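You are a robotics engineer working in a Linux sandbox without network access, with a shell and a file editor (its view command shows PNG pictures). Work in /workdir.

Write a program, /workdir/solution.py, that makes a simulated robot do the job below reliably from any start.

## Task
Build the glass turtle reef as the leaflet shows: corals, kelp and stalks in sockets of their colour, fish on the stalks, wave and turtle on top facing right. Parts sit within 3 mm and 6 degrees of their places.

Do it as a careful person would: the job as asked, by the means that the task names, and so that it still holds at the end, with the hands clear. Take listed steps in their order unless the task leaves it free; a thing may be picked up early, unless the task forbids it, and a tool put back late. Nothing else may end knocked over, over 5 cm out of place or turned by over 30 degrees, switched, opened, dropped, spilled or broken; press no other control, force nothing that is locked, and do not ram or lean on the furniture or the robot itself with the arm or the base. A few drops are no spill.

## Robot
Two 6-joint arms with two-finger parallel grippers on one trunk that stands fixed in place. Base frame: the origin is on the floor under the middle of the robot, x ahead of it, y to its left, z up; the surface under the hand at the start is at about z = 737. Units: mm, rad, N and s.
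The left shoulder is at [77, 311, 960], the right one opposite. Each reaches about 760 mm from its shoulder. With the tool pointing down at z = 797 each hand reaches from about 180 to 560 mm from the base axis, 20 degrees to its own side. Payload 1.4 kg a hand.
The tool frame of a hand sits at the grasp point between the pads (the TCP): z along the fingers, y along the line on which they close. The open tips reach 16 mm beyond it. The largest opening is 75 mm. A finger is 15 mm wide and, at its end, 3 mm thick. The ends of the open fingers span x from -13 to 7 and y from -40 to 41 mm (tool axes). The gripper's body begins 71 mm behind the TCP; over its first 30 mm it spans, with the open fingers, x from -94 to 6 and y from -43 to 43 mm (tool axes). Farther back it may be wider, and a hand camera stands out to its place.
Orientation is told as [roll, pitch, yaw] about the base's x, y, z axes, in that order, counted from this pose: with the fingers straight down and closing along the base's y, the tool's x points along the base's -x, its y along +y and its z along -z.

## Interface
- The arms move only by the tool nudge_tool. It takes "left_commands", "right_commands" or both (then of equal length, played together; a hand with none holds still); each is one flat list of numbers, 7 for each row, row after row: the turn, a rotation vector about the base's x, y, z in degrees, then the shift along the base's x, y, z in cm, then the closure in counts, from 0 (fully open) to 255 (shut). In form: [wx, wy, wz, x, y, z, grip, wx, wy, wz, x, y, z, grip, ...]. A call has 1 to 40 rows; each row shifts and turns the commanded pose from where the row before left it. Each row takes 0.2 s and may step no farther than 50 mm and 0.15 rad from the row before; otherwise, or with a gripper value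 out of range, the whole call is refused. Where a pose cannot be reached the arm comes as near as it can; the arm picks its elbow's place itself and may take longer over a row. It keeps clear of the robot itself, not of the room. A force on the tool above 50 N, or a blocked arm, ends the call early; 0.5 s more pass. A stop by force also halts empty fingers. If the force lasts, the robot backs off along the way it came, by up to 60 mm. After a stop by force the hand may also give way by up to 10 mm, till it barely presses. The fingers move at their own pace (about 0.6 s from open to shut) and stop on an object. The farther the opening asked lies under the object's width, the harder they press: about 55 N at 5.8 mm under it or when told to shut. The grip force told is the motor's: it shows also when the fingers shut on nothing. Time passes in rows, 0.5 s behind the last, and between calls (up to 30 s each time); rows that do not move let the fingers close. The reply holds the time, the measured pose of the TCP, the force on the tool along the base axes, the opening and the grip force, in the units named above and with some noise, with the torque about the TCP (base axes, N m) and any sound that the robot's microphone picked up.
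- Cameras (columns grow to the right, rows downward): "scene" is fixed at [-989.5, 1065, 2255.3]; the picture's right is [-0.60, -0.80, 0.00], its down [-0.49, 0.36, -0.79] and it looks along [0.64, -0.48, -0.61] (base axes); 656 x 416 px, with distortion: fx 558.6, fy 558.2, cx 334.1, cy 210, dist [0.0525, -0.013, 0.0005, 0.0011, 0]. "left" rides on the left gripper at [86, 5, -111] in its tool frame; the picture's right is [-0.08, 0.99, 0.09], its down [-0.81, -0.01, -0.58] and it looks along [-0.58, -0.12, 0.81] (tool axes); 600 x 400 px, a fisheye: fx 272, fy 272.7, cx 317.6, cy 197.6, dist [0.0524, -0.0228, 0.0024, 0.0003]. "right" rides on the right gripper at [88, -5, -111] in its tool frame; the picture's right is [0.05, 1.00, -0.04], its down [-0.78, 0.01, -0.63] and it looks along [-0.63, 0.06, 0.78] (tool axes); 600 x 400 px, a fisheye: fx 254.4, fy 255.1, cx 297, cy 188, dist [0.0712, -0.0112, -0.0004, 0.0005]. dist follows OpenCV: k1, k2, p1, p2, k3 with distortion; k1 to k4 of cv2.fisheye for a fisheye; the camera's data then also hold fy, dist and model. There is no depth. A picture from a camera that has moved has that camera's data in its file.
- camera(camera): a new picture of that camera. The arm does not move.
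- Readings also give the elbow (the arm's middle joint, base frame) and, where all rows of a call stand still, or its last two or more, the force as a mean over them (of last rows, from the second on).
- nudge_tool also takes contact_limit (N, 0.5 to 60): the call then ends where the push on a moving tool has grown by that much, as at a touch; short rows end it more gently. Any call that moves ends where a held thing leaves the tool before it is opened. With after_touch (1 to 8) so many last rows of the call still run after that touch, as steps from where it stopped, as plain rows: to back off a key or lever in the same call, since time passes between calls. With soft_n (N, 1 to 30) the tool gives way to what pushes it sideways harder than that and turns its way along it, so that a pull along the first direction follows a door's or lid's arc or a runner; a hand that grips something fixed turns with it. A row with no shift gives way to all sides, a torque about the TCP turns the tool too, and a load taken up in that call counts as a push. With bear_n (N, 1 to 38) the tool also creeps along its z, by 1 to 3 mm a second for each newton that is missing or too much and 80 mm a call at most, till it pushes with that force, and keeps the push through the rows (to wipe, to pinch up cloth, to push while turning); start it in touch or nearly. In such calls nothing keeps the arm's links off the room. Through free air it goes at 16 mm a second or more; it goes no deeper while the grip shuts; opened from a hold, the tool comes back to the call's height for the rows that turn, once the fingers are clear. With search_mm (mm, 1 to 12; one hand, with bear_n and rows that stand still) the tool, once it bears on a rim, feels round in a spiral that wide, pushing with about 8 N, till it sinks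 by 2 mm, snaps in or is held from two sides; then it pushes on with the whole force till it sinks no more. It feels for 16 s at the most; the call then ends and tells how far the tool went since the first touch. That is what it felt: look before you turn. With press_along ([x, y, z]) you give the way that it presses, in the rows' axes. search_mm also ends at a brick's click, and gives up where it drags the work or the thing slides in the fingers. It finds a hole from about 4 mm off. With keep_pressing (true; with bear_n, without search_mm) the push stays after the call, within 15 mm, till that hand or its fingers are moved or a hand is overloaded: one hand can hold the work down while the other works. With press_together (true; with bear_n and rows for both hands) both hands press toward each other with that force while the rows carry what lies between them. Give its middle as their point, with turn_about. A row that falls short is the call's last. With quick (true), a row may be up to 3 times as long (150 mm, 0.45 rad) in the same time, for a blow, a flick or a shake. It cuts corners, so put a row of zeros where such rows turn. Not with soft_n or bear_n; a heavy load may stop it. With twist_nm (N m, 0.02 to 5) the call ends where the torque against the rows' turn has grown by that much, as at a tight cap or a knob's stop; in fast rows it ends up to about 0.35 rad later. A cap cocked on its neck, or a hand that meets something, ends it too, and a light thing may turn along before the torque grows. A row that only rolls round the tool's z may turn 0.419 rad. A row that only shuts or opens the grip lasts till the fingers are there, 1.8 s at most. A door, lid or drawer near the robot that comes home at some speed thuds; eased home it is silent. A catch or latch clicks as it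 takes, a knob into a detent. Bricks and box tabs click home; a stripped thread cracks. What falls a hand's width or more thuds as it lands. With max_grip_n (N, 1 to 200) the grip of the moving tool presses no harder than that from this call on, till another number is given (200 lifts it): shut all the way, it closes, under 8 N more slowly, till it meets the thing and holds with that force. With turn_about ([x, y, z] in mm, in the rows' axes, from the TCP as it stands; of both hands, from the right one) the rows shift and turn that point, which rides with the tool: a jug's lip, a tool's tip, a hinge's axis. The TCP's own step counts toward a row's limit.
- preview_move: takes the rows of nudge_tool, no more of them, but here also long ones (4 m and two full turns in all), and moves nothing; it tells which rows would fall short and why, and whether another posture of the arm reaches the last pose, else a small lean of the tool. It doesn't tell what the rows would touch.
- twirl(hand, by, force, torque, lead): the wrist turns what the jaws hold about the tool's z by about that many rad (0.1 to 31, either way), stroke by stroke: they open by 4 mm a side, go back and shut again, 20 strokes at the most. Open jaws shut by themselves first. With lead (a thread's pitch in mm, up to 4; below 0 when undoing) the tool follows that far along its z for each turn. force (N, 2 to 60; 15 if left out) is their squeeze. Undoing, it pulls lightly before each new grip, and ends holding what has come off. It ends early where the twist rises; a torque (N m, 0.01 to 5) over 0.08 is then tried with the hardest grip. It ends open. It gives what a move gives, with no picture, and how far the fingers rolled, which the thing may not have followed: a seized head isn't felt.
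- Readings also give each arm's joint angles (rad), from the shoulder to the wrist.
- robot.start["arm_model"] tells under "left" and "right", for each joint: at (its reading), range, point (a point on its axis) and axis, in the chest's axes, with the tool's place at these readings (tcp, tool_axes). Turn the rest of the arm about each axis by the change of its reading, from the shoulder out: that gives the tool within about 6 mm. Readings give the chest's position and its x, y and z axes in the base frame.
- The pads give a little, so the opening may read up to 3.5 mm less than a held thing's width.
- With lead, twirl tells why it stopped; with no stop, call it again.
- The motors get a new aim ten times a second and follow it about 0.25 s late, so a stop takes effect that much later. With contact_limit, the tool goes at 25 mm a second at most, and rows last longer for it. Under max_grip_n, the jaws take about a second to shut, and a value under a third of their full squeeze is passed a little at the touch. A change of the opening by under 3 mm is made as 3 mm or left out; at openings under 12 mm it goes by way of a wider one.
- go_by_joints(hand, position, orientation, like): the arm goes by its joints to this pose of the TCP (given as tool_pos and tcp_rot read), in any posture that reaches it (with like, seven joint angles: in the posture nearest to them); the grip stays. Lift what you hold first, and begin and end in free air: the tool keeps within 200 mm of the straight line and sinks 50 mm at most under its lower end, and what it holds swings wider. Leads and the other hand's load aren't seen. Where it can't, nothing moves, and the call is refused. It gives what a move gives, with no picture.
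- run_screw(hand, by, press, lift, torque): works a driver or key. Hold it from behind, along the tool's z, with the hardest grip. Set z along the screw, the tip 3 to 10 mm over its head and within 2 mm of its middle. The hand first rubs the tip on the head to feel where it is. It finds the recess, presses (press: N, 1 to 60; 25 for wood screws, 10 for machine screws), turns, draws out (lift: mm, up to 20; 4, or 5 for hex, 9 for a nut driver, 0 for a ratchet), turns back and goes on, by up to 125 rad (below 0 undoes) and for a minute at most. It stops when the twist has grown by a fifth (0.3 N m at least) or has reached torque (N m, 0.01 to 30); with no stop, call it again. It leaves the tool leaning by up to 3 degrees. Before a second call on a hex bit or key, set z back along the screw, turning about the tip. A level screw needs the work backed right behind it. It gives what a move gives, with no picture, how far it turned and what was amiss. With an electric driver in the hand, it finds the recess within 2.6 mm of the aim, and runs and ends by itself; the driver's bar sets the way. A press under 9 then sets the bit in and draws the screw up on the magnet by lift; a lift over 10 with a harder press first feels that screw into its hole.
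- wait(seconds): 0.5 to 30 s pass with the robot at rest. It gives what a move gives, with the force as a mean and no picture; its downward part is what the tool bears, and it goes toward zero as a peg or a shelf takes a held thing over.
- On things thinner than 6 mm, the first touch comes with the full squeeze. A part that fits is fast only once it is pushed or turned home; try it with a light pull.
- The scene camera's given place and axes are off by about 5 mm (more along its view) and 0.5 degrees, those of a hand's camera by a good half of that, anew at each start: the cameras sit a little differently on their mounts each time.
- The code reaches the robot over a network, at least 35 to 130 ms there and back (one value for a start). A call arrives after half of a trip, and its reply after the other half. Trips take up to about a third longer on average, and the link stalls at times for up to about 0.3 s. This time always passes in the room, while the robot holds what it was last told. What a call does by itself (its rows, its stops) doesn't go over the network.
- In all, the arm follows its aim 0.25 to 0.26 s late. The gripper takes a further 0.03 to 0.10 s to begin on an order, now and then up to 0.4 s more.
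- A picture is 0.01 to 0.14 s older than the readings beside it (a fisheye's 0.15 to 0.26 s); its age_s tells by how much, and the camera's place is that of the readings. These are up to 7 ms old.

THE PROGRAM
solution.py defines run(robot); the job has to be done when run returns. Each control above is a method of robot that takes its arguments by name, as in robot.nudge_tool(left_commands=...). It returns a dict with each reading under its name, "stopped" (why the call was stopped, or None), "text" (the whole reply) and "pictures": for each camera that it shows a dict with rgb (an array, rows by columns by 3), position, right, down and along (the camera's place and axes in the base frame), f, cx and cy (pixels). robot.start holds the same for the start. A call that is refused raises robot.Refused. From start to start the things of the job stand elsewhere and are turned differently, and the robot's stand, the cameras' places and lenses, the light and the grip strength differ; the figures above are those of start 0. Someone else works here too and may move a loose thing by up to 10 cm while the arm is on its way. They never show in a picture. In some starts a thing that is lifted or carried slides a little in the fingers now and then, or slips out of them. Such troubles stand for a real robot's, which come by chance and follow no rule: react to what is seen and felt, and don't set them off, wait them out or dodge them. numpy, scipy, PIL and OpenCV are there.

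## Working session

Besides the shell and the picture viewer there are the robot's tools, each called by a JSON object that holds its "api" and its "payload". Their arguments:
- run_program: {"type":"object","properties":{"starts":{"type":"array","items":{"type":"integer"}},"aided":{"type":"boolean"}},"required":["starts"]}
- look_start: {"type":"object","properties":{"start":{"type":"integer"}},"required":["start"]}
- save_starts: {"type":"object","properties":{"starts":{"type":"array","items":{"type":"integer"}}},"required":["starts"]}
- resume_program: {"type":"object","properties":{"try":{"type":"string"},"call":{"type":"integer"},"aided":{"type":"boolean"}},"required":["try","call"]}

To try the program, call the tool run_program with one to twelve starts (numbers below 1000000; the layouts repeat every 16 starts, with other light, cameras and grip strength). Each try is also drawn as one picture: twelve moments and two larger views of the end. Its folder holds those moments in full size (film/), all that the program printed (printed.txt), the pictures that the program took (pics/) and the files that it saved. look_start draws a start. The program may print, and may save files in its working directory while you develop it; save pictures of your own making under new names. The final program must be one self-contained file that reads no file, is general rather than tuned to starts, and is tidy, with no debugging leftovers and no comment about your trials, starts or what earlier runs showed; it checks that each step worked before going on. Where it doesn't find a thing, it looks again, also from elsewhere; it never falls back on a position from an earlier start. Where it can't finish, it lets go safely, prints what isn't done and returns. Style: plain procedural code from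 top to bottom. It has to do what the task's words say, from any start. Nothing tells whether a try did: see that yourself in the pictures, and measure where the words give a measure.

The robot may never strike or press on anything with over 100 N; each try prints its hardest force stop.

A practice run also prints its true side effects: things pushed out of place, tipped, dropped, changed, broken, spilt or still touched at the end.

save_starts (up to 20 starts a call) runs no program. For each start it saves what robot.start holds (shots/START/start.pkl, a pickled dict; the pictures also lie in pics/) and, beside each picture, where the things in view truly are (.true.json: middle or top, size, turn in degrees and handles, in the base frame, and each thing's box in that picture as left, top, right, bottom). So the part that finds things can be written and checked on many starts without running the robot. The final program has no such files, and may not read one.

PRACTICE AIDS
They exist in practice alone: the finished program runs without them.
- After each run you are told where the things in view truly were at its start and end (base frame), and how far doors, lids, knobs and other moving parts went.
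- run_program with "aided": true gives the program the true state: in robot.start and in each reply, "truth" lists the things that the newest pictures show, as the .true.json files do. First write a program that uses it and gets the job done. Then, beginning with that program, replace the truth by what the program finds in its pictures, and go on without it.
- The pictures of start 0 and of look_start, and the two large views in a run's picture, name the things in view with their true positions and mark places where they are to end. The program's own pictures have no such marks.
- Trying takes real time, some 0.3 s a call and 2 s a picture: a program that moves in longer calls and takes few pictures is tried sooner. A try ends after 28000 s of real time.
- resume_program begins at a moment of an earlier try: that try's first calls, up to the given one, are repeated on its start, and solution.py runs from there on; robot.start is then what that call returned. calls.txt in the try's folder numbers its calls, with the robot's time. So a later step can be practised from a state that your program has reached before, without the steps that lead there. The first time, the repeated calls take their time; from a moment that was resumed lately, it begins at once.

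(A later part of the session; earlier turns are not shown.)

```bash
cd /workdir && cat src/i_grip.py && cat src/b_parts.py | sed -n 1,129p
```

```text
# ---------------------------------------------------------------- choosing a grip
# A handle is a place where a part can be pinched: its middle, the line on which the fingers close,
# its width, and what speaks against it. A grip is the tool's pose on a handle, in the part's frame.

HANDLES = dict(
    anemone=[((0, 0, 31), EY, 20.2, 0)], brain=[((0, 0, 27), EY, 22.2, 0)], staghorn=[((0, 0, 30), EY, 18.4, 0)],
    sponge=[((0, 0, 26), EY, 16.4, 0)], kelp=[((0, 0, 33), EY, 15, 0), ((0, 0, 48), EY, 15, 0.5)],
    stalk=[((0, 0, 32), EY, 7.2, 0), ((0, 0, 50), EY, 7.2, 0.3)],
    fish=[((0, 0, 14), EY, 14.5, 0), ((-2.3, 0, 16), EX, 33.5, 2.5),
          ((0, 0, 2), EY, 14.2, 3), ((0, 0, 1), EX, 14.2, 3)],
    wave=[((3.75, 0, 107), EX, 21.2, 0), ((3.75, 0, 110), EX, 21.2, 0.5), ((3.75, 0, 107), EY, 18.7, 0.2),
          ((3.75, 0, 110), EY, 18.7, 0.7), ((0, 0, 16), EX, 22.8, 1), ((0, 0, 13), EX, 22.8, 2.5),
          ((0, 0, 16), EY, 26, 3), ((0, 0, 14), EY, 26, 3.5), ((0, 0, 6), EX, 9, 1), ((0, 0, 6), EY, 15, 1),
          ((-13, 7, 60), EX, 20, 2), ((-13, -7, 60), EX, 20, 2), ((-9, 0, 81), EY, 47, 2.5), ((30, 0, 82), EZ, 31, 8),
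          ((3.75, 0, 109), (0.75, 0.66, 0), 28, 4), ((3.75, 0, 109), (-0.75, 0.66, 0), 28, 4)],
    turtle=[((-2, 0, 22), EY, 35, 0), ((7, 0, 23), EX, 60, 2.5), ((0, 0, 3), EY, 7.2, 3), ((0, 0, 3), EX, 10.4, 3)])
PAD = np.array([-1.2, 0.0, 7.5])
SPREAD = 10.0
TIGHTNESS = np.array([np.inf, 6, 3, 1.2, 0.4, 0])
DETOUR = 4.0
AIR_LEVEL = 165.0


@lru_cache(32)
def free_grips(kind, scale):
    """The grips on a kind of part in which the open hand does not touch it: pose, width and cost."""
    rows, peg = [], kind in PEGS
    hulls = [ConvexHull(piece["hull"] * scale) for piece in SHAPES[kind]]
    for middle, across, width, cost in HANDLES[kind]:
        points, frame = hand_skin(width * scale + SPREAD - 4), turn(unit(np.cross(EY, across)) * np.arccos(across[1]))
        for flip in (0,) if peg else (0, np.pi):
            for lean in np.radians(np.arange(-90, 90.1, 7.5) if peg else np.arange(-180, 180, 15)):
                axes = frame @ tool_axes(flip, lean)
                hold = pose(axes, np.array(middle) * scale - axes @ PAD)
                cloud, gap = apply(hold, points), 2.0
                for hull in hulls:
                    near = cloud[((cloud > hull.min_bound - 2) & (cloud < hull.max_bound + 2)).all(1)]
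                    gap = (near @ hull.equations[:, :3].T + hull.equations[:, 3]).max(1).min(initial=gap)
                if gap > 0:
                    rows.append((hold, width * scale, cost + 0.6 * abs(np.sin(2 * lean)) + 0.5 * (2 - gap)))
    return rows


def grips_of(thing):
    """A part's grips, their widths and their costs. If it is held, the last is the grip that it is held by."""
    rows = free_grips(thing["kind"], round(size(), 2))
    if thing["hand"]:
        rows = rows + [(inverse(thing["seat"]), opening(thing["hand"]), 0)]
    return tuple(np.array(column) for column in zip(*rows))


def rate(thing, place, grips, widths, maps, loose=False, spins=24):
    """For each hand and grip on the thing at this place, what speaks against it, and the tool's best pose.

    A grip on a peg is tried at so many turns about its axis; a loose grip may rise a little to clear the ground.
    """
    angles = np.linspace(0, 2 * np.pi, spins if thing["kind"] in PEGS else 1, endpoint=False)
    tools = place @ pose(turn(EZ * angles[:, None])) @ grips[:, None]
    aloft = middle_of(thing, place)[2] > AIR_LEVEL
    costs, poses = np.full((2,) + tools.shape[:2], np.inf), np.array([tools, tools])
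    for h, hand in enumerate(HANDS):
        q, room = motor_joints(hand, np.array([tools, shifted(tools, -BACK_OFF * tools[..., :3, 2]),
                                               shifted(tools, EZ * 30)]))
        q, room = q[0], room.min(0)
        for width in np.unique(widths):
            some = (room > 0.01) & (widths == width)[:, None]
            if not some.any():
                continue
            cloud, rise = arm_skin(hand, q[some], hand_skin(width + SPREAD, CAMERA_SWEEP)), np.zeros(some.sum())
            if loose:
                most = np.clip(apply(tools[some], [PAD])[:, 0, 2] - cloud[..., 2].min(1) - 2, 0, 7)
                rise = np.clip((height_at(maps[0], cloud) + 0.8 - cloud[..., 2]).max(1), 0, most)
                cloud[..., 2] += rise[:, None]
            costs[h][some] = (TIGHTNESS[clearance(maps, cloud, 25 if aloft else 0.7)] + 0.2 * rise
                              + 100 * np.maximum(0.2 - room[some], 0) ** 2 + (not aloft) * 2 * tools[some, 2, 1] ** 2)
            poses[h][some, 2, 3] += rise
        for failed in (tool for who, tool in JOB["failures"] if who == hand):
            costs[h] += 2 * np.exp(-(((tools - failed) / (0.5, 0.5, 0.5, 20)) ** 2).sum((2, 3)))
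    return costs.min(2), np.take_along_axis(poses, costs.argmin(2)[..., None, None, None], 2)[:, :, 0]


def sunk(thing, entry):
    return shifted(entry, -EZ * DEPTHS[thing["kind"]] * size())


def stands_for(thing):
    """The free holes and stands of the kit that take this part."""
    if thing["kind"] in PEGS:
        entries = [(np.r_[hole, RACK_TOP], 0) for hole in RACK_HOLES]
    elif thing["kind"] == "fish":
        entries = [(stand + EZ * DEPTHS["fish"], yaw) for stand in FISH_STANDS for yaw in range(0, 360, 45)]
    else:
        entries = [(WAVE_STAND if thing["kind"] == "wave" else TURTLE_STAND, yaw) for yaw in (-90, 90)]
    heights = obstacles(thing)[-1]
    return [pose(turn(EZ * np.radians(yaw)), place * size()) for place, yaw in entries
            if height_at(heights, place * size()) < place[2] * size() + 1]


def patches_for(thing):
    """Poses in which a held thing, tilted as it is, touches a free patch of the mat."""
    heights, places = obstacles(thing)[-1], []
    for x, y, yaw in JOB["random"].uniform((MAT[0], MAT[2], -np.pi), (MAT[1], MAT[3], np.pi), (500, 3)):
        place = pose(turn(EZ * yaw) @ thing["pose"][:3, :3], (x, y, 0))
        corners = np.vstack(hulls_of(thing, place))
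        if (abs(height_at(heights, corners)) < 1).all():
            places.append(shifted(place, -EZ * corners[:, 2].min()))
    return places


def air_poses(thing):
    """Poses in the air between the arms, in which a part may go from hand to hand."""
    random = np.random.default_rng(0)
    middles = apply(board_from_base(), random.uniform((270, -90, 0), (420, 90, 0), (90, 3)))
    middles[:, 2] = AIR_LEVEL + random.uniform(5, 110, 90)
    axes = Rotation.random(90, random).as_matrix()
    return pose(axes, middles - axes @ middle_of(thing, np.eye(4)))


def pair_costs(grips, widths):
    """What speaks against two hands taking each two of the grips at once; inf if they would touch."""
    reaches = (apply(hold, hand_skin(width + SPREAD)) @ BALL.T for hold, width in zip(grips, widths))
    spans = np.array([(reach.min(0), reach.max(0)) for reach in reaches])
    gaps = np.array([(spans[:, 0] - high).max(1) for high in spans[:, 1]])
    crossed = (abs(grips[:, :3, 1] @ grips[:, :3, 1].T) < 0.3) & (np.maximum.outer(widths, widths) > 30)
    gaps = np.maximum(gaps, gaps.T) + 10 * crossed
    return np.where(gaps > 4, 8 / np.maximum(gaps, 4), np.inf)


def next_move(thing, entry):
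    """The first move of the cheapest way to get a thing into its place, by way of stands or the other hand if need be.

    Gives its cost, the hand that takes the thing next and the tool's pose for that, or the place to bring it to.
    If there is no way, the move is the easiest one that picks the thing up.
    """
    grips, widths, own = grips_of(thing)
    maps = obstacles(thing)
    if thing["hand"]:
        reached, tools = np.full((2, len(grips)), np.inf), None
        reached[HANDS.index(thing["hand"]), -1] = 0
    else:
        reached, tools = rate(thing, thing["pose"], grips, widths, maps, loose=True)
    reached = reached + own
    last, last_tools = rate(thing, sunk(thing, entry), grips, widths, maps)
    first = np.empty((2, len(grips)), object)
    for h, g in np.argwhere(np.isfinite(reached)):
        first[h, g] = (dict(place=last_tools[h, g] @ thing["seat"], final=True) if thing["hand"] else
                       dict(hand=HANDS[h], grip=inverse(thing["pose"]) @ tools[h, g], width=widths[g]))
    if (reached + last).min() > reached.min() + last.min() + DETOUR + 1:
        stops = [sunk(thing, stand) for stand in stands_for(thing)]
        stops += [] if thing["kind"] in PEGS else list(air_poses(thing))
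        pairs = None if thing["kind"] in PEGS else pair_costs(grips, widths)
        rated = [rate(thing, stop, grips, widths, maps) for stop in stops]
        for _ in range(3):
            before, moves = reached.copy(), first.copy()
            for stop, (costs, poses) in zip(stops, rated):
                aloft = middle_of(thing, stop)[2] > AIR_LEVEL
                arrivals = before + costs
                for h, g in np.argwhere(np.isfinite(arrivals) & (aloft | (arrivals == arrivals.min()))):
                    onward = arrivals[h, g] + DETOUR + costs + own
                    if aloft:
                        onward[h], onward[1 - h] = np.inf, onward[1 - h] + pairs[g]
                    for k, j in np.argwhere(onward < reached):
                        reached[k, j], first[k, j] = onward[k, j], moves[h, g]
                        if moves[h, g].get("final"):
                            first[k, j] = dict(place=poses[h, g] @ thing["seat"])
                            if aloft:
                                first[k, j].update(hand=HANDS[k], grip=grips[j], width=widths[j])
    total = reached + last
    return total.min(), first.flat[(total if np.isfinite(total.min()) else reached).argmin()]


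def cost_from(thing, place, entry):
    """The cost of getting a thing into the entry if it rested in this place."""
    now = dict(thing)
    thing.update(pose=place, hand=None)
    cost = next_move(thing, entry)[0]
    thing.update(now)
    return cost


def odd_move(thing):
    """For a fallen thing whose handles are blocked, a move that pinches it on any two opposite sides; or None."""
    if in_hole(thing) or on_stalk(thing):
        return None
    random, count, grips, widths = JOB["random"], 40000, [], []
    points = np.vstack([skin(hull, 3) for hull in hulls_of(thing)])
    axes = tool_axes(random.uniform(-np.pi, np.pi, count), random.normal(0, 0.5, count))
    axes = axes @ turn(EX * random.normal(0, 0.12, (count, 1)))
    middles = apply(thing["pose"], random.choice(CORES[thing["kind"]], count) * size())
    for tool in pose(axes, middles - axes @ (PAD + 2 * EZ)):
        local = apply(inverse(tool), points) - PAD
        local = local[(local[:, 0] < 9) & (local[:, 2] < np.minimum(local[:, 0] + 14, 9))]
        ends = local[[local[:, 1].argmin(), local[:, 1].argmax()]]
        span = ends[1] - ends[0]
        if 6 < span[1] < 60 and unit(span)[1] > 0.9 and abs(ends[:, ::2]).max() < 5:
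            grips.append(inverse(thing["pose"]) @ tool @ pose(None, EY * ends[:, 1].mean()))
            widths.append(round(span[1]))
    if not grips:
        return None
    costs = rate(thing, thing["pose"], np.array(grips), np.array(widths), obstacles(thing), spins=1)[0]
    h, k = np.unravel_index(costs.argmin(), costs.shape)
    note("ODD", thing["kind"], len(grips), np.isfinite(costs).sum(), "%.1f" % costs[h, k], widths[k])  # DEV
    return dict(hand=HANDS[h], grip=grips[k], width=widths[k]) if np.isfinite(costs[h, k]) else None


# ---------------------------------------------------------------- the parts
# Each part is a few convex pieces in a frame of its own: origin at its foot, z up, x the way it faces.
# A piece has a colour and a weight that tells how closely it follows the true outline.

WOOD_HUE = 33
# For each colour: its usual hue and saturation, how far a pixel's hue may be off, and its least share of saturation.
HUES = dict(red=(8, 0.6, 12, 0.72), orange=(21, 0.7, 11, 0.72), yellow=(45, 0.68, 12, 0.72),
            green=(100, 0.52, 32, 0.48), teal=(158, 0.35, 32, 0.33), purple=(294, 0.42, 38, 0.48),
            pink=(-10, 0.45, 23, 0.38))
BALL = 1.02 * np.array([(np.sqrt(1 - z * z) * np.cos(2.4 * k), np.sqrt(1 - z * z) * np.sin(2.4 * k), z)
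                        for k, z in enumerate(np.linspace(-0.99, 0.99, 90))])


def box_corners(low, high):
    return np.array([(x, y, z) for x in (low[0], high[0]) for y in (low[1], high[1]) for z in (low[2], high[2])], float)


def block(x, y, bottom, top):
    return box_corners((-x, -y, bottom), (x, y, top))


def drum(*rims):
    """A round body through these rims: radius (or the two radii of an oval) and height."""
    angles = np.arange(20) * np.pi / 10
    return np.vstack([np.c_[np.c_[np.cos(angles), np.sin(angles)] * r, np.full(20, z)] for r, z in rims])


def egg(*middle_and_radii):
    return BALL * middle_and_radii[3:] + middle_and_radii[:3]


def limb(*eggs):
    return [np.r_[egg(*a), egg(*b)] for a, b in zip(eggs, eggs[1:])]


def pieces(colour, weight, *bodies):
    return [dict(hull=body[ConvexHull(body).vertices], colour=colour, weight=weight) for body in bodies]


def coral(colour, weight, *crown):
    return (pieces(colour, 1, drum((3.8, 0), (3.8, 12.6)), drum((8.4, 12.6), (8.4, 20)))
            + pieces(colour, weight, *crown))


def turtle():
    flippers = (limb((16.1, 16.4, 20.8, 4.2, 4.2, 2.7), (17.3, 27.2, 19.8, 5.4, 5.4, 2.1),
                     (12, 37.9, 18.6, 4.8, 4.8, 1), (0, 46.6, 16.2, 1.2, 1.2, 0.7))
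                + limb((-18.9, 12.9, 19.1, 5.1, 5.1, 1.6), (-27.7, 19.6, 16.4, 2, 2, 0.8)))
    return pieces("green", 1, block(5.2, 3.6, 0, 12), block(9, 8, 12, 15), egg(0.2, 0, 22.4, 23.1, 18, 8.2),
                  egg(28.8, 0, 25.4, 8.8, 5.4, 5.8), *flippers, *(flipper * (1, -1, 1) for flipper in flippers))


def fish():
    tail = np.r_[box_corners((-14.5, -1.5, 14.6), (-14, 1.5, 18.6)), box_corners((-19.2, -1, 11.3), (-19, 1, 21.7))]
    return pieces("red", 1, drum((7.1, 0), (7.1, 9.1)), egg(0, 0, 16.6, 14.5, 7.4, 8), tail)


def wave():
    sections = ((-1.1, 23.6, 8.8, 10.6), (-6.2, 34.6, 10.3, 15), (-12.4, 49.9, 8.5, 20), (-14.7, 63.9, 6.6, 22.4),
                (-11.1, 76.3, 6.4, 22.9), (-2.8, 88, 4.5, 23.4), (7.5, 93.8, 4.3, 22.2), (24.6, 95.1, 3.7, 20.3),
                (33.7, 89.3, 4, 17), (38.5, 81.4, 3.2, 15.4), (35.4, 68.6, 1.6, 9.6), (25.5, 68.3, 1, 2.7))
    ribs = [np.r_[egg(x, half - r, z, r, r, r), egg(x, r - half, z, r, r, r)] for x, z, r, half in sections]
    body = [np.r_[a, b] for a, b in zip(ribs, ribs[1:])]
    return (pieces("glass", 1, block(4.2, 7.3, 0, 15.6), block(10.6, 11.6, 15.6, 22.2), *body[:7])
            + pieces("glass", 0.4, *body[7:]) + pieces("white", 0, block(10.6, 9.4, -17, 0) + SADDLE))


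def saddle_creases():
    """Points on the edges of the wave's white saddle: place, direction and the normals of the two faces."""
    rows = []
    for k in range(4):
        out, along = turn(EZ * k * np.pi / 2).T[:2]
        for half, side in (((10.6, 9.4, 0), out), ((5.4, 3.8, 0), EZ)):
            for t in np.linspace(-0.85, 0.85, int(1.5 * half[0])):
                rows.append(np.r_[SADDLE + (out + t * along) * half, along, EZ, side])
        rows += [np.r_[SADDLE + (out + along) * (10.6, 9.4, 0) - EZ * down, EZ, out, along] for down in range(1, 11)]
    return np.array(rows)


STALK_LENGTH = 62.4
SADDLE = np.array([3.75, 0.0, 111.3])
CREASES = saddle_creases()
SHAPES = dict(
    anemone=coral("pink", 0.1, drum((6.5, 20), (10.5, 37), (6, 42))),
    brain=coral("yellow", 1, egg(0, 0, 27.7, 11.1, 11.1, 10.6)),
    staghorn=coral("orange", 0, drum((3, 20), (9.9, 42), (4, 48.2))),
    sponge=coral("purple", 0.1, drum((8, 20), (8.8, 39), (6, 46.5))),
    kelp=coral("green", 0.05, drum((3, 20), (7, 35), (7, 52), (3, 68.7))),
    stalk=pieces("teal", 1, drum((3.78, 0), (3.78, STALK_LENGTH))),
    fish=fish(), wave=wave(), turtle=turtle())
PEGS = ("anemone", "brain", "staghorn", "sponge", "stalk", "kelp")


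def core_points(shape):
    """Points well inside a part's coloured pieces."""
    random, points = np.random.default_rng(0), []
    for piece in shape:
        if piece["colour"] == shape[0]["colour"]:
            hull, middle = piece["hull"], piece["hull"].mean(0)
            ends = random.choice(hull, (2, int(np.sqrt(ConvexHull(hull).area))))
            mixed = ends[0] + (ends[1] - ends[0]) * random.uniform(0, 0.5, (ends.shape[1], 1))
            inset = np.clip(1 - 4.5 / np.ptp(hull, axis=0), 0.3, 0.9) if piece["weight"] == 1 else (0.4, 0.4, 0.9)
            points.append(middle + (mixed - middle) * inset)
    return random.permutation(np.vstack(points))[:110]


CORES = {kind: core_points(shape) for kind, shape in SHAPES.items()}
FIXTURES = ([box_corners((x0, y0, 0), (x1, y1, z))
             for (x0, x1, y0, y1), z in zip([MAT] + RACKS, (0, RACK_TOP, RACK_TOP))]
            + [drum((r, z)) + EX * MOUND_SLOT[0]
               for r, z in ((BASE_RADII + 1, BASE_TOP), (35, 28), (30, 35), (25, MOUND_SLOT[2]))]
            + [apply(pose(turn(EZ * np.radians(yaw)), (x, y, 0)), block(*CLEAT_SIZE[:2], 0, CLEAT_SIZE[2]))
               for x, y, yaw in CLEATS]
            + [block(18.8, 17.1, 0, 0) + WAVE_STAND, block(12.5, 13.5, 0, 0) + TURTLE_STAND]
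            + [drum((r, z)) + place for place in FISH_STANDS for r, z in ((10.5, 0), (3.6, 7.3))])
DEPTHS = dict(dict.fromkeys(PEGS, 12.6), stalk=14.0, fish=9.0, wave=15.6, turtle=12.0)
STALK_TOP, STALK_PIVOT = BASE_TOP - DEPTHS["stalk"] + STALK_LENGTH, BASE_TOP - DEPTHS["stalk"] / 2


def leaflet():
    """The leaflet's steps in their order: each part, and where its foot enters and which way it faces."""
    pegs = [(kind, pose(None, SOCKET_ENTRIES[k])) for kind in PEGS for k in np.argsort(-SOCKETS[:, 0])
            if RINGS[k] == SHAPES[kind][0]["colour"]]
    fishes = [("fish", pose(turn(EZ * np.radians(yaw)), np.r_[SOCKETS[k], STALK_TOP]))
              for k, yaw in ((0, 90), (4, 180), (11, 0))]
    mound = pose(turn(-EZ * np.pi / 2), MOUND_SLOT)
    return pegs + fishes + [("wave", mound), ("turtle", mound @ pose(None, SADDLE - EZ * DEPTHS["wave"]))]
```

```bash
cd /workdir && cat src/j_handle.py src/z_run.py
```

```text
# ---------------------------------------------------------------- taking and setting down

HOVER = 12.0
# For each part: how many taps seek its opening, their spacing, and the circles in which it is stirred if it sticks.
SEEKING = dict(dict.fromkeys(PEGS, (5, 1.0, (2.5, 4))),
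               fish=(7, 0.5, ()), wave=(8, 0.6, (1.5, 2)), turtle=(7, 0.55, (2, 3)))


def go_near(hand, tool, way, may_park=True):
    goal, room = motor_joints(hand, shifted(tool, way))
    return room > -0.01 and travel(hand, goal, may_park=may_park)


def draw_back(hand):
    """Opens the fingers a little and draws the hand back along them."""
    thing, ARM[hand]["held"] = ARM[hand]["held"], None
    if thing:
        thing["hand"] = None
    if ARM[hand]["grip"] == counts(0):
        grip(hand, max(opening(hand) + SPREAD, 17))
    glide(hand, shifted(tool_now(hand), -BACK_OFF * tool_now(hand)[:3, 2]), 7, 3)


def take(hand, thing, hold, width):
    """Takes a thing from where it rests, or from the other hand. True if this hand then holds it."""
    giver, tool = thing["hand"], thing["pose"] @ hold
    way = -BACK_OFF * tool[:3, 2]
    ARM[hand]["grip"] = counts(width + SPREAD)
    if not go_near(hand, tool, way, not giver) or thing["pose"] is None or not (confirm(thing, [look(hand)]) or giver):
        return False
    change, tool = difference(thing["pose"] @ hold, tool), thing["pose"] @ hold
    if (np.linalg.norm(change[3:]) > 8 or np.linalg.norm(change[:3]) > 0.25
            or not in_reach(hand, line(ARM[hand]["command"], motor_pose(hand, tool), 12))):
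        return False
    if np.linalg.norm(change[3:]) > 2 or np.linalg.norm(change[:3]) > 0.08:
        glide(hand, shifted(tool, way), rest=0)
    spot = apply(tool, PAD)
    if not (glide(hand, tool, 6, contact_limit=20) and settle(hand, tool, spot, 1.0) < 3 and thing["hand"] == giver):
        draw_back(hand)
        thing["vague"] = True
        return False
    grip(hand, 0, max_grip_n=15)
    note("TAKE", thing["kind"], hand, "gap %.1f of %.1f" % (opening(hand), width), "lean %.0f" % np.degrees(np.arccos(min(1, -tool[2, 2]))), apply(hold, PAD))  # DEV
    if abs(opening(hand) - width) > (5 if thing["kind"] == "wave" else 3.5) or thing["pose"] is None:
        grip(hand, max(opening(hand), width) + SPREAD)
        draw_back(hand)
        thing["vague"] = True
        return False
    seat = inverse(tool_now(hand)) @ thing["pose"]
    seat[1, 3] -= apply(inverse(tool_now(hand)), spot)[1]
    if giver:
        ARM[giver]["held"] = None
    thing.update(hand=hand, seat=seat, width=opening(hand), goal=None, misses=0)
    ARM[hand]["held"] = thing
    grip(hand, 0, max_grip_n=40)
    if giver:
        draw_back(giver)
    return thing["hand"] == hand


def way_out(hand):
    """Poses that ease what a hand holds away from the edge of the robot's platform, over what lies low in its way."""
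    load, maps, tools = load_skin(hand), obstacles(), [tool_now(hand)]
    points, from_lip = hand_skin(opening(hand), load), shifted(inverse(board_from_base()), -PLATFORM_LIP)
    while len(tools) < 45 and apply(from_lip @ tools[-1], load)[:, 0].min() < (10 if len(tools) == 1 else 16):
        steps = JOB["random"].uniform(-1, 1, (200, 6))
        tried = nudged(tools[-1], steps * (0.03, 0.03, 0.03, 2.5, 2.5, 2.5)).astype(np.float32)
        cloud, (ahead, _, above) = apply(tried, points), apply(from_lip @ tried, points).T
        depths = np.array([height_at(heights, cloud) + 3 - cloud[..., 2] for heights in maps])
        cost = (depths.max(2, initial=0, where=depths < 30).sum(0) + 6 * np.minimum(2 - ahead, above).max(0, initial=0)
                - 2 * ahead[-len(load):].min(0) + (steps ** 2).sum(1)
                - 200 * np.minimum(motor_joints(hand, tried)[1], 0.05))
        tools.append(tried[cost.argmin()])
    return [ARM[hand]["command"] @ inverse(tools[0]) @ tool for tool in tools[1:]]


def lift(hand, thing):
    """Raises a thing; one that lies at or under the edge of the robot's platform is first drawn away from there."""
    for _ in range(2):
        path = thing["hand"] and not in_hole(thing) and way_out(hand)
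        if path:
            note("WAYOUT", len(path), difference(path[-1], ARM[hand]["command"]) * [57, 57, 57, 1, 1, 1])  # DEV
            play(hand, path)
        if path and thing["hand"]:
            measure_held(hand, thing, middle_of(thing))
    start = ARM[hand]["command"]
    free = shifted(start, EZ * (DEPTHS[thing["kind"]] + 5))
    play(hand, line(start, free, 4) + line(free, shifted(start, EZ * 32), 10))
    return thing["hand"] == hand


def measure_held(hand, thing, spot):
    """Finds how the thing sits in the fingers, with both hands' cameras. Gives the pictures if that worked."""
    views, wave, least = [look(hand)], thing["kind"] == "wave", LEAST_SHARE[thing["kind"]]
    for last in (False, True):
        views += look_at(other_hand(hand), spot, 170 if wave else 120, views, thing, 0.5)
        if thing["hand"] != hand:
            return []
        pads, fits, slide = tool_now(hand) @ pose(None, PAD), [], np.clip(abs(opening(hand) - thing["width"]), 2, 8)
        spreads = [0.06, 0.035 if thing["kind"] == "fish" else 0.08, 0.05, slide, 0.6, slide]
        for swing in (0, 0.25, -0.25, 0.5, -0.5, 0.8, -0.8):
            if not fits or last and fits[0][2] < least + 0.07:
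                guess = swung(pads[:3, 3], pads[:3, 1] * swing) @ thing["pose"]
                fits.append(fit_thing(thing, guess, views, doubt_about(guess, pads, spreads)))
        place, doubt, share = max(fits, key=lambda fit: fit[2] + 0.08 * (fit is fits[0]))
        note("HELD" if last or share > least and doubt[3, 3] + doubt[4, 4] < 1 and not (wave or thing["misses"]) else "held", thing["kind"], len(views), "share %.2f" % share, "sd %.1f" % np.sqrt(doubt[3, 3] + doubt[4, 4]), difference(place, thing["pose"]) * [57, 57, 57, 1, 1, 1])  # DEV
        if share > least and (last or doubt[3, 3] + doubt[4, 4] < 1 and not (wave or thing["misses"])):
            thing.update(pose=place, seat=inverse(tool_now(hand)) @ place, width=opening(hand))
            return views
    return []


def steer(hand, thing, spot):
    """Brings a held thing's foot down to a spot in short steps, each of which makes up for the joints' friction.

    False if something keeps it from there.
    """
    for k in range(9):
        if thing["hand"] != hand:
            return False
        miss = spot - thing["pose"][:3, 3]
        if -0.7 < miss[2] < 1.2 and np.linalg.norm(miss[:2]) < 0.45 + 0.05 * k:
            return True
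        step = np.r_[np.clip(0.7 * miss[:2], -2, 2), max(miss[2], -1.5) * (not 0 < miss[2] < 1.2)]
        play(hand, [shifted(ARM[hand]["command"], step @ board_from_base(hand)[:3, :3])], 0)
    return thing["hand"] == hand and np.linalg.norm(spot - thing["pose"][:3, 3]) < 5


def lower(hand, thing, entry):
    """Lowers a held thing step by step, stirring it where it sticks, till something bears it."""
    arm, stirs, floor = ARM[hand], list(SEEKING[thing["kind"]][2]), sunk(thing, entry)[2, 3]
    sag, load = arm["command"][2, 3] - read_pose(hand)[2, 3], JOB["reading"][hand + "_wrist_force"][2]
    while thing["hand"] == hand and thing["pose"][2, 3] > floor - 4:
        aim, height = arm["command"], thing["pose"][2, 3]
        push, force = read_pose(hand)[2, 3] + sag - aim[2, 3], JOB["reading"][hand + "_wrist_force"][2] - load
        if push < 7 and force < 4.5:
            stride = np.clip(9 - push, 2, 4.5 if floor + 4 < height < entry[2, 3] - 2 else 3)
            path = line(aim, shifted(aim, -EZ * stride), 1.8)
        elif stirs and floor + 2 < height < entry[2, 3] + (-1.5 if thing["kind"] == "wave" else 3):
            radius = stirs.pop(0)
            path = [shifted(aim, radius * turn(EZ * k * np.pi / 3)[0]) for k in range(7)] + [aim]
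        else:
            break
        if not play(hand, path):
            break


def feel_in(hand, thing, entry):
    """Taps the thing's foot round the opening till it goes in, and pushes it on. True if it went in."""
    (taps, pitch, _), arm, depth = SEEKING[thing["kind"]], ARM[hand], DEPTHS[thing["kind"]] * size()
    first = JOB["random"].uniform(0, 2 * np.pi)
    glide(hand, shifted(entry, 6.5 * EZ) @ inverse(thing["seat"]), 3)
    for k in range(taps):
        if not steer(hand, thing, entry[:3, 3] + pitch * np.sqrt(k) * turn(EZ * (first + 2.4 * k))[0] + 1.5 * EZ):
            break
        at = thing["hand"] and thing["pose"][:3, 3] - entry[:3, 3]  # DEV
        above = arm["command"]
        lower(hand, thing, entry)
        if thing["hand"] != hand:
            return False
        note("TAP", thing["kind"], k, at, thing["pose"][:3, 3] - entry[:3, 3], JOB["reading"][hand + "_wrist_force"])  # DEV
        if 0.6 * depth < entry[2, 3] - thing["pose"][2, 3] < depth + 4:
            return True
        play(hand, line(arm["command"], shifted(above, 8 * EZ), 4) + [shifted(above, 5 * EZ), shifted(above, 3 * EZ)])
    play(hand, line(arm["command"], shifted(read_pose(hand), HOVER * EZ), 10))
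    return False


def put(hand, thing, place):
    """Sets a held thing into a socket, on a stalk or on a stand. True if it is seen to sit there."""
    entry = shifted(place, EZ * DEPTHS[thing["kind"]] * size())
    before = thing["seat"]
    if not go_near(hand, entry @ inverse(before), EZ * HOVER) or thing["hand"] != hand:
        return False
    views = measure_held(hand, thing, entry[:3, 3] + EZ * (HOVER + 40 * (thing["kind"] == "wave")))
    change = difference(inverse(thing["seat"]), inverse(before))
    if not views or np.linalg.norm(change[3:]) > 5 or np.linalg.norm(change[:3]) > 0.15:
        return False
    bearer, watchers = bearer_at(entry, thing), sorted({view["hand"] for view in views})
    if bearer and not confirm(bearer, views) or not feel_in(hand, thing, entry_on(bearer, entry) if bearer else entry):
        return False
    if bearer and thing["kind"] == "fish":
        return stand_upright(hand, thing, place, watchers)
    play(hand, [read_pose(hand)])
    if thing["hand"] != hand:
        return False
    draw_back(hand)
    thing["pose"] = place
    return confirm(thing, [look(watcher) for watcher in watchers])


def stand_upright(hand, thing, place, watchers):
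    """Lets go of a fish on its stalk. True if it is seen there afterwards.

    A fish is tail-heavy and tips its loose stalk. Rocking it forward first slides the stalk's foot back against
    the socket's wall, which then props it.
    """
    for angle in (0.12, 0.003):
        aim = swung(np.r_[place[:2, 3], STALK_PIVOT], place[:3, 1] * angle) @ place @ pose(turn(EY * 0.01))
        glide(hand, shifted(aim @ inverse(thing["seat"]), 1.5 * EZ), 1.5)
        settle(hand, aim @ inverse(thing["seat"]), aim[:3, 3], 0.8)
    views = [look(watcher) for watcher in watchers]
    if thing["hand"] == hand and confirm(thing, views):
        settle(hand, aim @ inverse(thing["seat"]), aim[:3, 3], 0.6)
    note("UPRIGHT", thing["pose"] is not None and difference(thing["pose"], place) * [57, 57, 57, 1, 1, 1])  # DEV
    draw_back(hand)
    return thing["pose"] is not None and confirm(thing, [look(watcher) for watcher in watchers])


def creep(hand, tool, within):
    """Brings the fingers to a pose in steps too short to jolt anything. False if something keeps them from there."""
    for k in range(10):
        miss = apply(tool, PAD) - apply(tool_now(hand), PAD)
        if np.linalg.norm((ARM[hand]["command"] - read_pose(hand))[:3, 3]) > 10.5:
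            return False
        if np.linalg.norm(miss * (1, 1, 0.4)) < within + 0.03 * k:
            break
        play(hand, [shifted(ARM[hand]["command"], np.clip(0.7 * miss, -2, 2) @ board_from_base(hand)[:3, :3])], 0)
    return True


def rock_upright(fish, place):
    """Rights a tipped fish between the open fingers: one pushes it forward by its tail, the other eases it back.

    False if no hand gets there.
    """
    holds, widths, _ = grips_of(fish)
    holds, gaps, maps, ahead = holds[widths > 30], widths[widths > 30] + 4, obstacles(fish), place[:3, 0]
    costs = np.max([rate(fish, shifted(place, way * ahead), holds, gaps, maps)[0] for way in (-6, 3)], 0)
    h, k = np.unravel_index((costs + JOB["random"].random(costs.shape)).argmin(), costs.shape)
    hand, tool = HANDS[h], place @ holds[k]
    ARM[hand]["grip"] = counts(gaps[k] + SPREAD)
    if np.isinf(costs[h, k]) or not go_near(hand, tool, -BACK_OFF * tool[:3, 2] - 5 * ahead):
        return False
    if not confirm(fish, [look(hand)]):
        return True
    around = shifted(tool, apply(fish["pose"] @ holds[k] - tool, PAD) * (1, 1, 0) - EZ)
    free, views = glide(hand, around, 6), [look(hand)]
    free = free and creep(hand, around, 0.7)
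    if free:
        views += look_at(other_hand(hand), middle_of(fish), 120, views, fish, 0.5)
        grip(hand, gaps[k])
        for near, far, rise, within in ((5.4, 6.4, 2, 0.7), (1.6, -1.9, 1, 0.5)):
            free = free and glide(hand, shifted(tool, near * ahead + rise * EZ), 1.8)
            free = free and creep(hand, shifted(tool, far * ahead + rise * EZ), within) and look(hand)
        grip(hand, gaps[k] + 8)
    draw_back(hand)
    confirm(fish, [look(view["hand"]) for view in views])
    note("ROCK", bool(free), fish["pose"] is not None and difference(inverse(place) @ fish["pose"], np.eye(4)) * [57, 57, 57, 1, 1, 1])  # DEV
    return True


def entry_on(bearer, entry):
    """Where a fish goes on this stalk, or the turtle into this wave."""
    if bearer["kind"] == "wave":
        return bearer["pose"] @ pose(None, SADDLE * size())
    return pose(entry[:3, :3], apply(bearer["pose"], EZ * STALK_LENGTH * size()))


def bearer_at(entry, thing):
    """The stalk or the wave on which a thing is to sit, if any."""
    kind = dict(fish="stalk", turtle="wave").get(thing["kind"])
    return next((other for other in known_things() if other["kind"] == kind
                 and np.linalg.norm(other["pose"][:2, 3] - entry[:2, 3]) < 10), None)


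def pass_over(thing, move):
    """Holds a thing out to the other hand, which takes it."""
    giver = thing["hand"]
    if go_near(giver, move["place"] @ inverse(thing["seat"]), 0 * EZ) and thing["hand"] == giver:
        return measure_held(giver, thing, middle_of(thing)) and take(move["hand"], thing, move["grip"], move["width"])
    return False


def set_down(hand, entry=None):
    """Lays what a hand holds on the mat, if it can in a place from which there is a way to the entry."""
    for _ in range(3):
        thing = ARM[hand]["held"]
        if not thing:
            break
        maps, h, options = obstacles(thing), HANDS.index(hand), []
        for place in patches_for(thing):
            costs, tools = rate(thing, place, inverse(thing["seat"])[None], np.array([opening(hand)]), maps, loose=True)
            options += [(costs[h, 0], tools[h, 0], place)] * int(np.isfinite(costs[h, 0]))
        options.sort(key=lambda option: option[0])
        useful = (option for option in options[:15] if entry is None or np.isfinite(cost_from(thing, option[2], entry)))
        tool = next(useful, options[0])[1] if options else None
        if options and go_near(hand, tool, 20 * EZ) and thing["hand"] == hand:
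            glide(hand, tool, 2, contact_limit=8)
            draw_back(hand)
            lose(thing)


# ---------------------------------------------------------------- the job

STEPS = leaflet()
SETBACKS = 6
MOST_SHIFT, MOST_TURN = 3.0, np.radians(6)
MOST_LEAN = 2.2  # a stalk that leans farther toward its fish's tail creeps over


def entry_of(step):
    """Where the foot of this step's part enters."""
    return pose(STEPS[step][1][:3, :3], STEPS[step][1][:3, 3] * size())


def steps_left():
    return [step for step in range(len(STEPS)) if all(thing["goal"] != step for thing in JOB["things"])]


def misfit(thing, entry):
    """How far a thing is from sitting in this entry, in tolerances."""
    if thing["pose"] is None or thing["hand"]:
        return np.inf
    miss = difference(thing["pose"], sunk(thing, entry))
    angle = np.arccos(min(thing["pose"][2, 2], 1)) if thing["kind"] in PEGS else np.linalg.norm(miss[:3])
    lean = -miss[3:] @ entry[:3, 0] if on_stalk(thing) else 0
    return max(np.linalg.norm(miss[3:]) / MOST_SHIFT, angle / MOST_TURN, lean / MOST_LEAN)


def only_tipped(thing, entry):
    """True for a fish that sits on its stalk and faces the right way."""
    return misfit(thing, entry) < 3.2 and on_stalk(thing) and abs(difference(thing["pose"], entry)[2]) < 0.065


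def make_move(thing, entry, move):
    """Makes the next move of a plan, and notes the tool's pose if it fails, so that the next plan tries another."""
    hand = move.get("hand", thing["hand"])
    tool = move.get("place", thing["pose"]) @ (move["grip"] if "grip" in move else inverse(thing["seat"]))
    if "place" in move:
        done = pass_over(thing, move) if "grip" in move else put(hand, thing, move["place"])
    elif on_stalk(thing) and misfit(thing, entry) < 3.2:
        done = take(hand, thing, move["grip"], move["width"])
        if done:
            views = measure_held(hand, thing, middle_of(thing))
            done = stand_upright(hand, thing, sunk(thing, entry), [view["hand"] for view in views] or [hand])
    else:
        done = take(hand, thing, move["grip"], move["width"]) and lift(hand, thing)
    if not done:
        note("FAILED", thing["kind"], hand)  # DEV
        thing["misses"] += 1
        JOB["failures"].append((hand, tool))


def bring(things, entry, may_clear=True):
    """Works till one of these like things is seen to sit in the entry. Gives that thing, or None."""
    before = steps_left()
    for attempt in range(24):
        if not find_lost() or steps_left() != before:
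            break
        best = min(things, key=lambda thing: misfit(thing, entry))
        if misfit(best, entry) < min(0.72 + 0.025 * attempt, 1):
            return best
        if only_tipped(best, entry) and attempt % 5 < 4 and rock_upright(best, sunk(best, entry)):
            continue
        begun = [thing for thing in things if thing["hand"] or np.linalg.norm((thing["pose"] - entry)[:3, 3]) < 20]
        choice = begun or things
        cost, move, thing = min((next_move(thing, entry) + (thing,) for thing in choice), key=lambda plan: plan[0])
        note("PLAN", JOB.get("step"), thing["kind"], "%.1f" % cost, thing["pose"][:3, 3], move and [move.get("hand"), move.get("width"), move.get("final"), move["place"][:3, 3] if "place" in move else ""])  # DEV
        checkpoint()  # DEV
        if thing["vague"] and not thing["hand"]:
            inspect(thing)
        elif np.isfinite(cost) and not (thing["hand"] and thing["misses"] > 5):
            make_move(thing, entry, move)
        elif thing["hand"]:
            set_down(thing["hand"], entry)
        elif not (may_clear and clear_round(thing, entry)):
            move = move or odd_move(thing)
            if move:
                make_move(thing, entry, move)
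            elif attempt < 4:
                inspect(choice[attempt % len(choice)])
            else:
                break
    return None


def clear_round(thing, entry):
    """Brings a loose part, or the turtle, to a stand if it keeps the hands from this thing. True if that worked."""
    loose = [other for other in known_things(thing) if other["goal"] is None or other["kind"] == "turtle"]
    for other in sorted(loose, key=lambda other: np.linalg.norm(middle_of(other) - middle_of(thing)))[:3]:
        where = other["pose"]
        for stand in sorted(stands_for(other), key=lambda stand: -np.linalg.norm(stand[:3, 3] - middle_of(thing)))[:2]:
            other["pose"] = sunk(other, stand)
            helps = np.isfinite(next_move(thing, entry)[0])
            other["pose"] = where
            if helps and np.isfinite(next_move(other, stand)[0]):
                other["goal"] = None
                return bring([other], stand, False) is not None
    return False


def build_in(step):
    """Does one step of the leaflet. True if its part then sits in its place."""
    JOB["step"] = step  # DEV
    for hand in HANDS:
        if ARM[hand]["held"] and ARM[hand]["held"]["kind"] != STEPS[step][0]:
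            set_down(hand)
    spare = [thing for thing in JOB["things"] if thing["kind"] == STEPS[step][0] and thing["goal"] is None]
    thing = bring(spare, entry_of(step))
    if thing:
        thing["goal"] = step
    note("STEP", step, thing is not None)  # DEV
    return thing is not None


def check_reef():
    """Looks at the reef from all round; a part that no longer sits in its place counts as not built in.

    A fish or a turtle in its place vouches for the stalk or the wave under it.
    """
    views, vouched = [], []
    for hand, side in zip(HANDS, (1, -1)):
        park(other_hand(hand))
        views += look_at(hand, (-20, 20 * side, 90), 200, slope=0.7)
        for fish in filter(on_stalk, known_things()):
            if fish["pose"][1, 3] * side > -20:
                views += look_at(hand, middle_of(fish), 170, views[-1:], fish, 0.6)
    for thing in known_things()[::-1]:
        step = thing["goal"]
        if views and step not in vouched and confirm(thing, views) and misfit(thing, entry_of(step)) > 0.8:
            inspect(thing)
            thing["goal"] = step if misfit(thing, entry_of(step)) < 1 else None
        bearer = bearer_at(entry_of(step), thing)
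        if bearer and thing["goal"] is not None:
            vouched.append(bearer["goal"])
    return not steps_left()


def run(robot):
    begin(robot)
    try:
        views = find_board()
        if not views:
            print("Not done: the kit's board was not found.")
            return
        views = look_round(views)
        learn_colours(views)
        find_things(views)
        for _ in range(SETBACKS):
            while steps_left() and build_in(steps_left()[0]):
                pass
            if not steps_left() and check_reef():
                break
        for hand in HANDS:
            set_down(hand)
            park(hand)
    except robot.Refused as refusal:
        print("The robot refused a move:", refusal)
    missing = [STEPS[step][0] for step in steps_left()]
    print("Not done, or not seen in place: " + ", ".join(missing) if missing else "The reef is built.")
    note("END", missing)  # DEV
```

```bash
cd /workdir && cat src/g_plan.py | sed -n 1,130p; grep -n "PLATFORM" src/*.py; cat dev/show.py; cat dev/t_stuck.py
```

```text
# ---------------------------------------------------------------- keeping clear
# Everything that is in the way goes into a map of heights over the board, one cell a millimetre.

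MAP_CORNER = np.array([-680, -640])
MAP_CELLS = (1020, 1280)
MARGINS = (1, 2, 4, 7, 12)
ARM_GAP = 25
BACK_OFF = 45.0


def stamp(heights, hull):
    """Raises the map to the top of a convex body."""
    low = np.clip(np.floor(hull[:, :2].min(0)).astype(int) - MAP_CORNER, 0, MAP_CELLS)
    high = np.clip(np.ceil(hull[:, :2].max(0)).astype(int) - MAP_CORNER + 1, 0, MAP_CELLS)
    faces = ConvexHull(np.r_[hull, hull - 100 * EZ], qhull_options="QJ").equations
    faces = faces[faces[:, 2] > -1e-3].astype(np.float32)
    cells = np.moveaxis(np.mgrid[low[0]:high[0], low[1]:high[1]], 0, -1).astype(np.float32) + np.float32(MAP_CORNER)
    top = ((0.3 - cells @ faces[:, :2].T - faces[:, 3]) / np.maximum(faces[:, 2], 1e-5)).min(-1)
    window = heights[low[0]:high[0], low[1]:high[1]]
    np.maximum(window, top, out=window)


@lru_cache(4)
def heights_for(board):
    heights = np.empty(MAP_CELLS, np.float32)
    ahead = np.arange(MAP_CELLS[0])[:, None] + MAP_CORNER[0] - LEAFLET_FOOT * board[4]
    heights[:] = TABLE_TOP + np.clip(ahead * np.tan(np.radians(60)), 0, LEAFLET_HEIGHT)
    for hull in FIXTURES:
        stamp(heights, hull * board[4])
    for hull in [PLATFORM, MAST] + [drum((60, 50)) + foot for foot in ARM_FOOT.values()]:
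        stamp(heights, apply(board_from_base(None, np.array(board)), hull))
    return heights


def fixed_heights():
    """The table, the leaflet, the board and the robot's own platform and mast."""
    grain = np.array([3, 20, 3, 0.01, 0.004])
    return heights_for(tuple(np.round(JOB["fit"][:5] / grain) * grain))


def height_at(heights, points):
    cells = (points[..., :2] - (MAP_CORNER - 0.5).astype(np.float32)).astype(np.int32)
    return heights[cells[..., 0].clip(0, MAP_CELLS[0] - 1), cells[..., 1].clip(0, MAP_CELLS[1] - 1)]


def obstacles(but=None):
    """Height maps of all that stands about, widened by each of the margins."""
    heights = fixed_heights().copy()
    for thing in known_things(but):
        if not thing["hand"]:
            for hull in hulls_of(thing):
                stamp(heights, hull)
    for thing in JOB["things"]:
        if thing["pose"] is None:
            heights = np.maximum(heights, 125 if thing["kind"] == "wave" else 65)
    return [cv2.dilate(heights, (np.hypot(*np.mgrid[-m:m + 1, -m:m + 1]) < m + 0.5).astype(np.uint8)) for m in MARGINS]


def skin(hull, pitch):
    """Points all over a convex body, about a pitch apart."""
    shares = np.mgrid[0:41, 0:41].reshape(2, -1).T / 40
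    shares = np.c_[shares, 1 - shares.sum(1)][shares.sum(1) <= 1]
    points = np.vstack([shares @ hull[face] for face in ConvexHull(hull).simplices])
    points = points[np.argsort(-np.linalg.norm(points - hull.mean(0), axis=1))]
    return np.r_[hull, points[np.unique((points // pitch).astype(int) @ (1, 1000, 1000000), return_index=True)[1]]]


FINGER_SKIN = np.r_[skin(np.array(FINGER_HULLS[0], float), 3.5), skin(np.array(FINGER_HULLS[1], float), 8)]
BODY_SKIN = np.vstack([skin(hull, 10) for hull in (box_corners((-97, -46, -101), (10, 46, -62)), WRIST_HULLS[2])]
                      + [skin(hull, 20) for hull in WRIST_HULLS[:2]])
CAMERA_SWEEP = skin(box_corners((70, -20, -175), (102, 20, -130)), 12)
LINK_SKINS = {1: skin(block(40, 45, 100, 300), 40), 2: skin(box_corners((-95, -40, 0), (-25, 40, 280)), 35),
              3: skin(box_corners((-110, -36, 0), (30, 36, 110)), 25)}


def hand_skin(gap, load=None):
    """Points all over the hand, and over the load that it holds, in the tool's axes."""
    finger = FINGER_SKIN + EY * gap / 2
    return np.vstack([finger, finger * (1, -1, 1), BODY_SKIN] + ([] if load is None else [load]))


def load_skin(hand):
    thing = ARM[hand]["held"]
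    return thing and np.vstack([skin(hull, 6) for hull in hulls_of(thing, thing["seat"])])


def arm_skin(hand, q, points):
    """Points on the board that cover an arm at these joint readings, with these points of its tool."""
    links = [(board_from_base(hand) @ link).astype(np.float32) for link in arm_chain(hand, q + joint_errors(hand, q))]
    return np.concatenate([apply(links[k], cloud) for k, cloud in {6: points, **LINK_SKINS}.items()], -2)


def clearance(maps, points, above):
    """For each cloud of points, how many of the margins it keeps while it stays this far above everything."""
    level = np.zeros(len(points), int)
    for k, heights in enumerate(maps):
        still = level == k
        level[still] += (points[still, :, 2] - above > height_at(heights, points[still])).all(1)
    return level


def joints_now(hand):
    return arm_joints(hand, ARM[hand]["command"])[0]


def arm_tree(hand):
    return cKDTree(arm_skin(hand, joints_now(hand), hand_skin(opening(hand), load_skin(hand))[::3]))


def apart(tree, points):
    """How far each cloud of points stays from the other arm."""
    return np.minimum(tree.query(points[:, ::7], distance_upper_bound=60)[0].min(1), 60)


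def near_head(points):
    x, y, z = apply(inverse(board_from_base()), points[points[..., 2] > 550]).T
    return ((x < 130) & (abs(y) < 160) & (z > 1370)).any()


def joint_path(hand, stops):
    """Joint readings from stop to stop, close enough together for a row each."""
    path = []
    for a, b in zip(stops, stops[1:]):
        tools = arm_chain(hand, np.linspace(a, b, 9))[-1]
        steps = inverse(tools[:-1]) @ tools[1:]
        rows = max(np.linalg.norm(steps[:, :3, 3], axis=1).max() / 24,
                   np.linalg.norm(turn_vector(steps[:, :3, :3]), axis=1).max() / 0.11)
        path += list(np.linspace(a, b, int(8 * rows) + 2)[1:])
src/d_see.py:14:PLATFORM = box_corners((-300, -445, 0), (153, 445, 858))
src/d_see.py:15:PLATFORM_LIP = np.array([153.0, 0.0, 798.0])
src/d_see.py:45:def past_platform(view, edge=PLATFORM[-1]):
src/e_find.py:104:    if not thing or np.vstack(hulls_of(thing, inverse(board_from_base()) @ place))[:, 0].min() < PLATFORM_LIP[0] - 12:
src/e_find.py:105:        hidden |= ~past_platform(view, PLATFORM_LIP)
src/e_find.py:359:    ahead, _, above = np.moveaxis(apply(inverse(board_from_base()), points) - PLATFORM_LIP, -1, 0)
src/g_plan.py:32:    for hull in [PLATFORM, MAST] + [drum((60, 50)) + foot for foot in ARM_FOOT.values()]:
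src/j_handle.py:66:    points, from_lip = hand_skin(opening(hand), load), shifted(inverse(board_from_base()), -PLATFORM_LIP)
# usage: show.py run kind half res call call ... (views with the outline of the nearest thing of that kind as believed after the call)
exec(open('dev/lib.py').read())
args=sys.argv[1:]; ims=[]; S=int(os.environ.get('S',250))
for a in ' '.join(args).split(' + '):
    run,kind,half,*calls=a.split(); half=float(half); R=restore('runs/'+run,True); V=R['views']
    for c in calls:
        i=min(range(len(V)),key=lambda i:abs(V[i]['call']-int(c.rstrip('n')))); v=ready(V[i])
        if "," not in kind and not any(t["kind"]==kind and t["pose"] is not None for t in v["things"]): continue
        if ',' in kind: p=np.array(eval(kind),float); ts=[t for t in v['things'] if t['pose'] is not None and np.linalg.norm(middle_of(t)-p)<half]
        else:
            ts=[min([t for t in v['things'] if t['kind']==kind and t['pose'] is not None],key=lambda t:(not t['hand'])*1e3+min(np.linalg.norm(middle_of(t)-x[:3,3]) for x in (v['tool'],v['other']['tool'])))]; p=middle_of(ts[0])
        ims.append(label(overlay(v,[] if c[-1]=='n' else ts,p,half,S/2/half)[:S,:S],'%d%s %s'%(v['call'],v['hand'][0],(v['camera'][:3,3]-p).round().astype(int))))
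mont(ims,min(len(ims),1300//S),'tmp/m.png')
exec(open('dev/lib.py').read())
ims=[]
for run in sys.argv[1:]:
    R=restore('runs/'+run)
    call=max(int(os.path.basename(f)[:-4]) for f in glob.glob(f'runs/{run}/ck/*.pkl'))
    at(run,call); step=steps_left()[0]
    for th in [t for t in JOB['things'] if t['kind']==STEPS[step][0] and t['goal'] is None]:
        p=middle_of(th) if th['pose'] is not None else th['spot']
        print(run,call,step,th['kind'],p,th['pose'] is not None and th['pose'][:3,2],JOB['fit'][:5])
        V=[v for v in R['views'] if v['call']<=call][-9:]
        for v in V: ready(v)
        for k in best_views(V,p,2): ims.append(label(overlay(V[k],[th],p,70,2),run))
cv2.imwrite('tmp/m.png',np.vstack([np.hstack(ims[k:k+4]) for k in range(0,len(ims),4)])[...,::-1])
```

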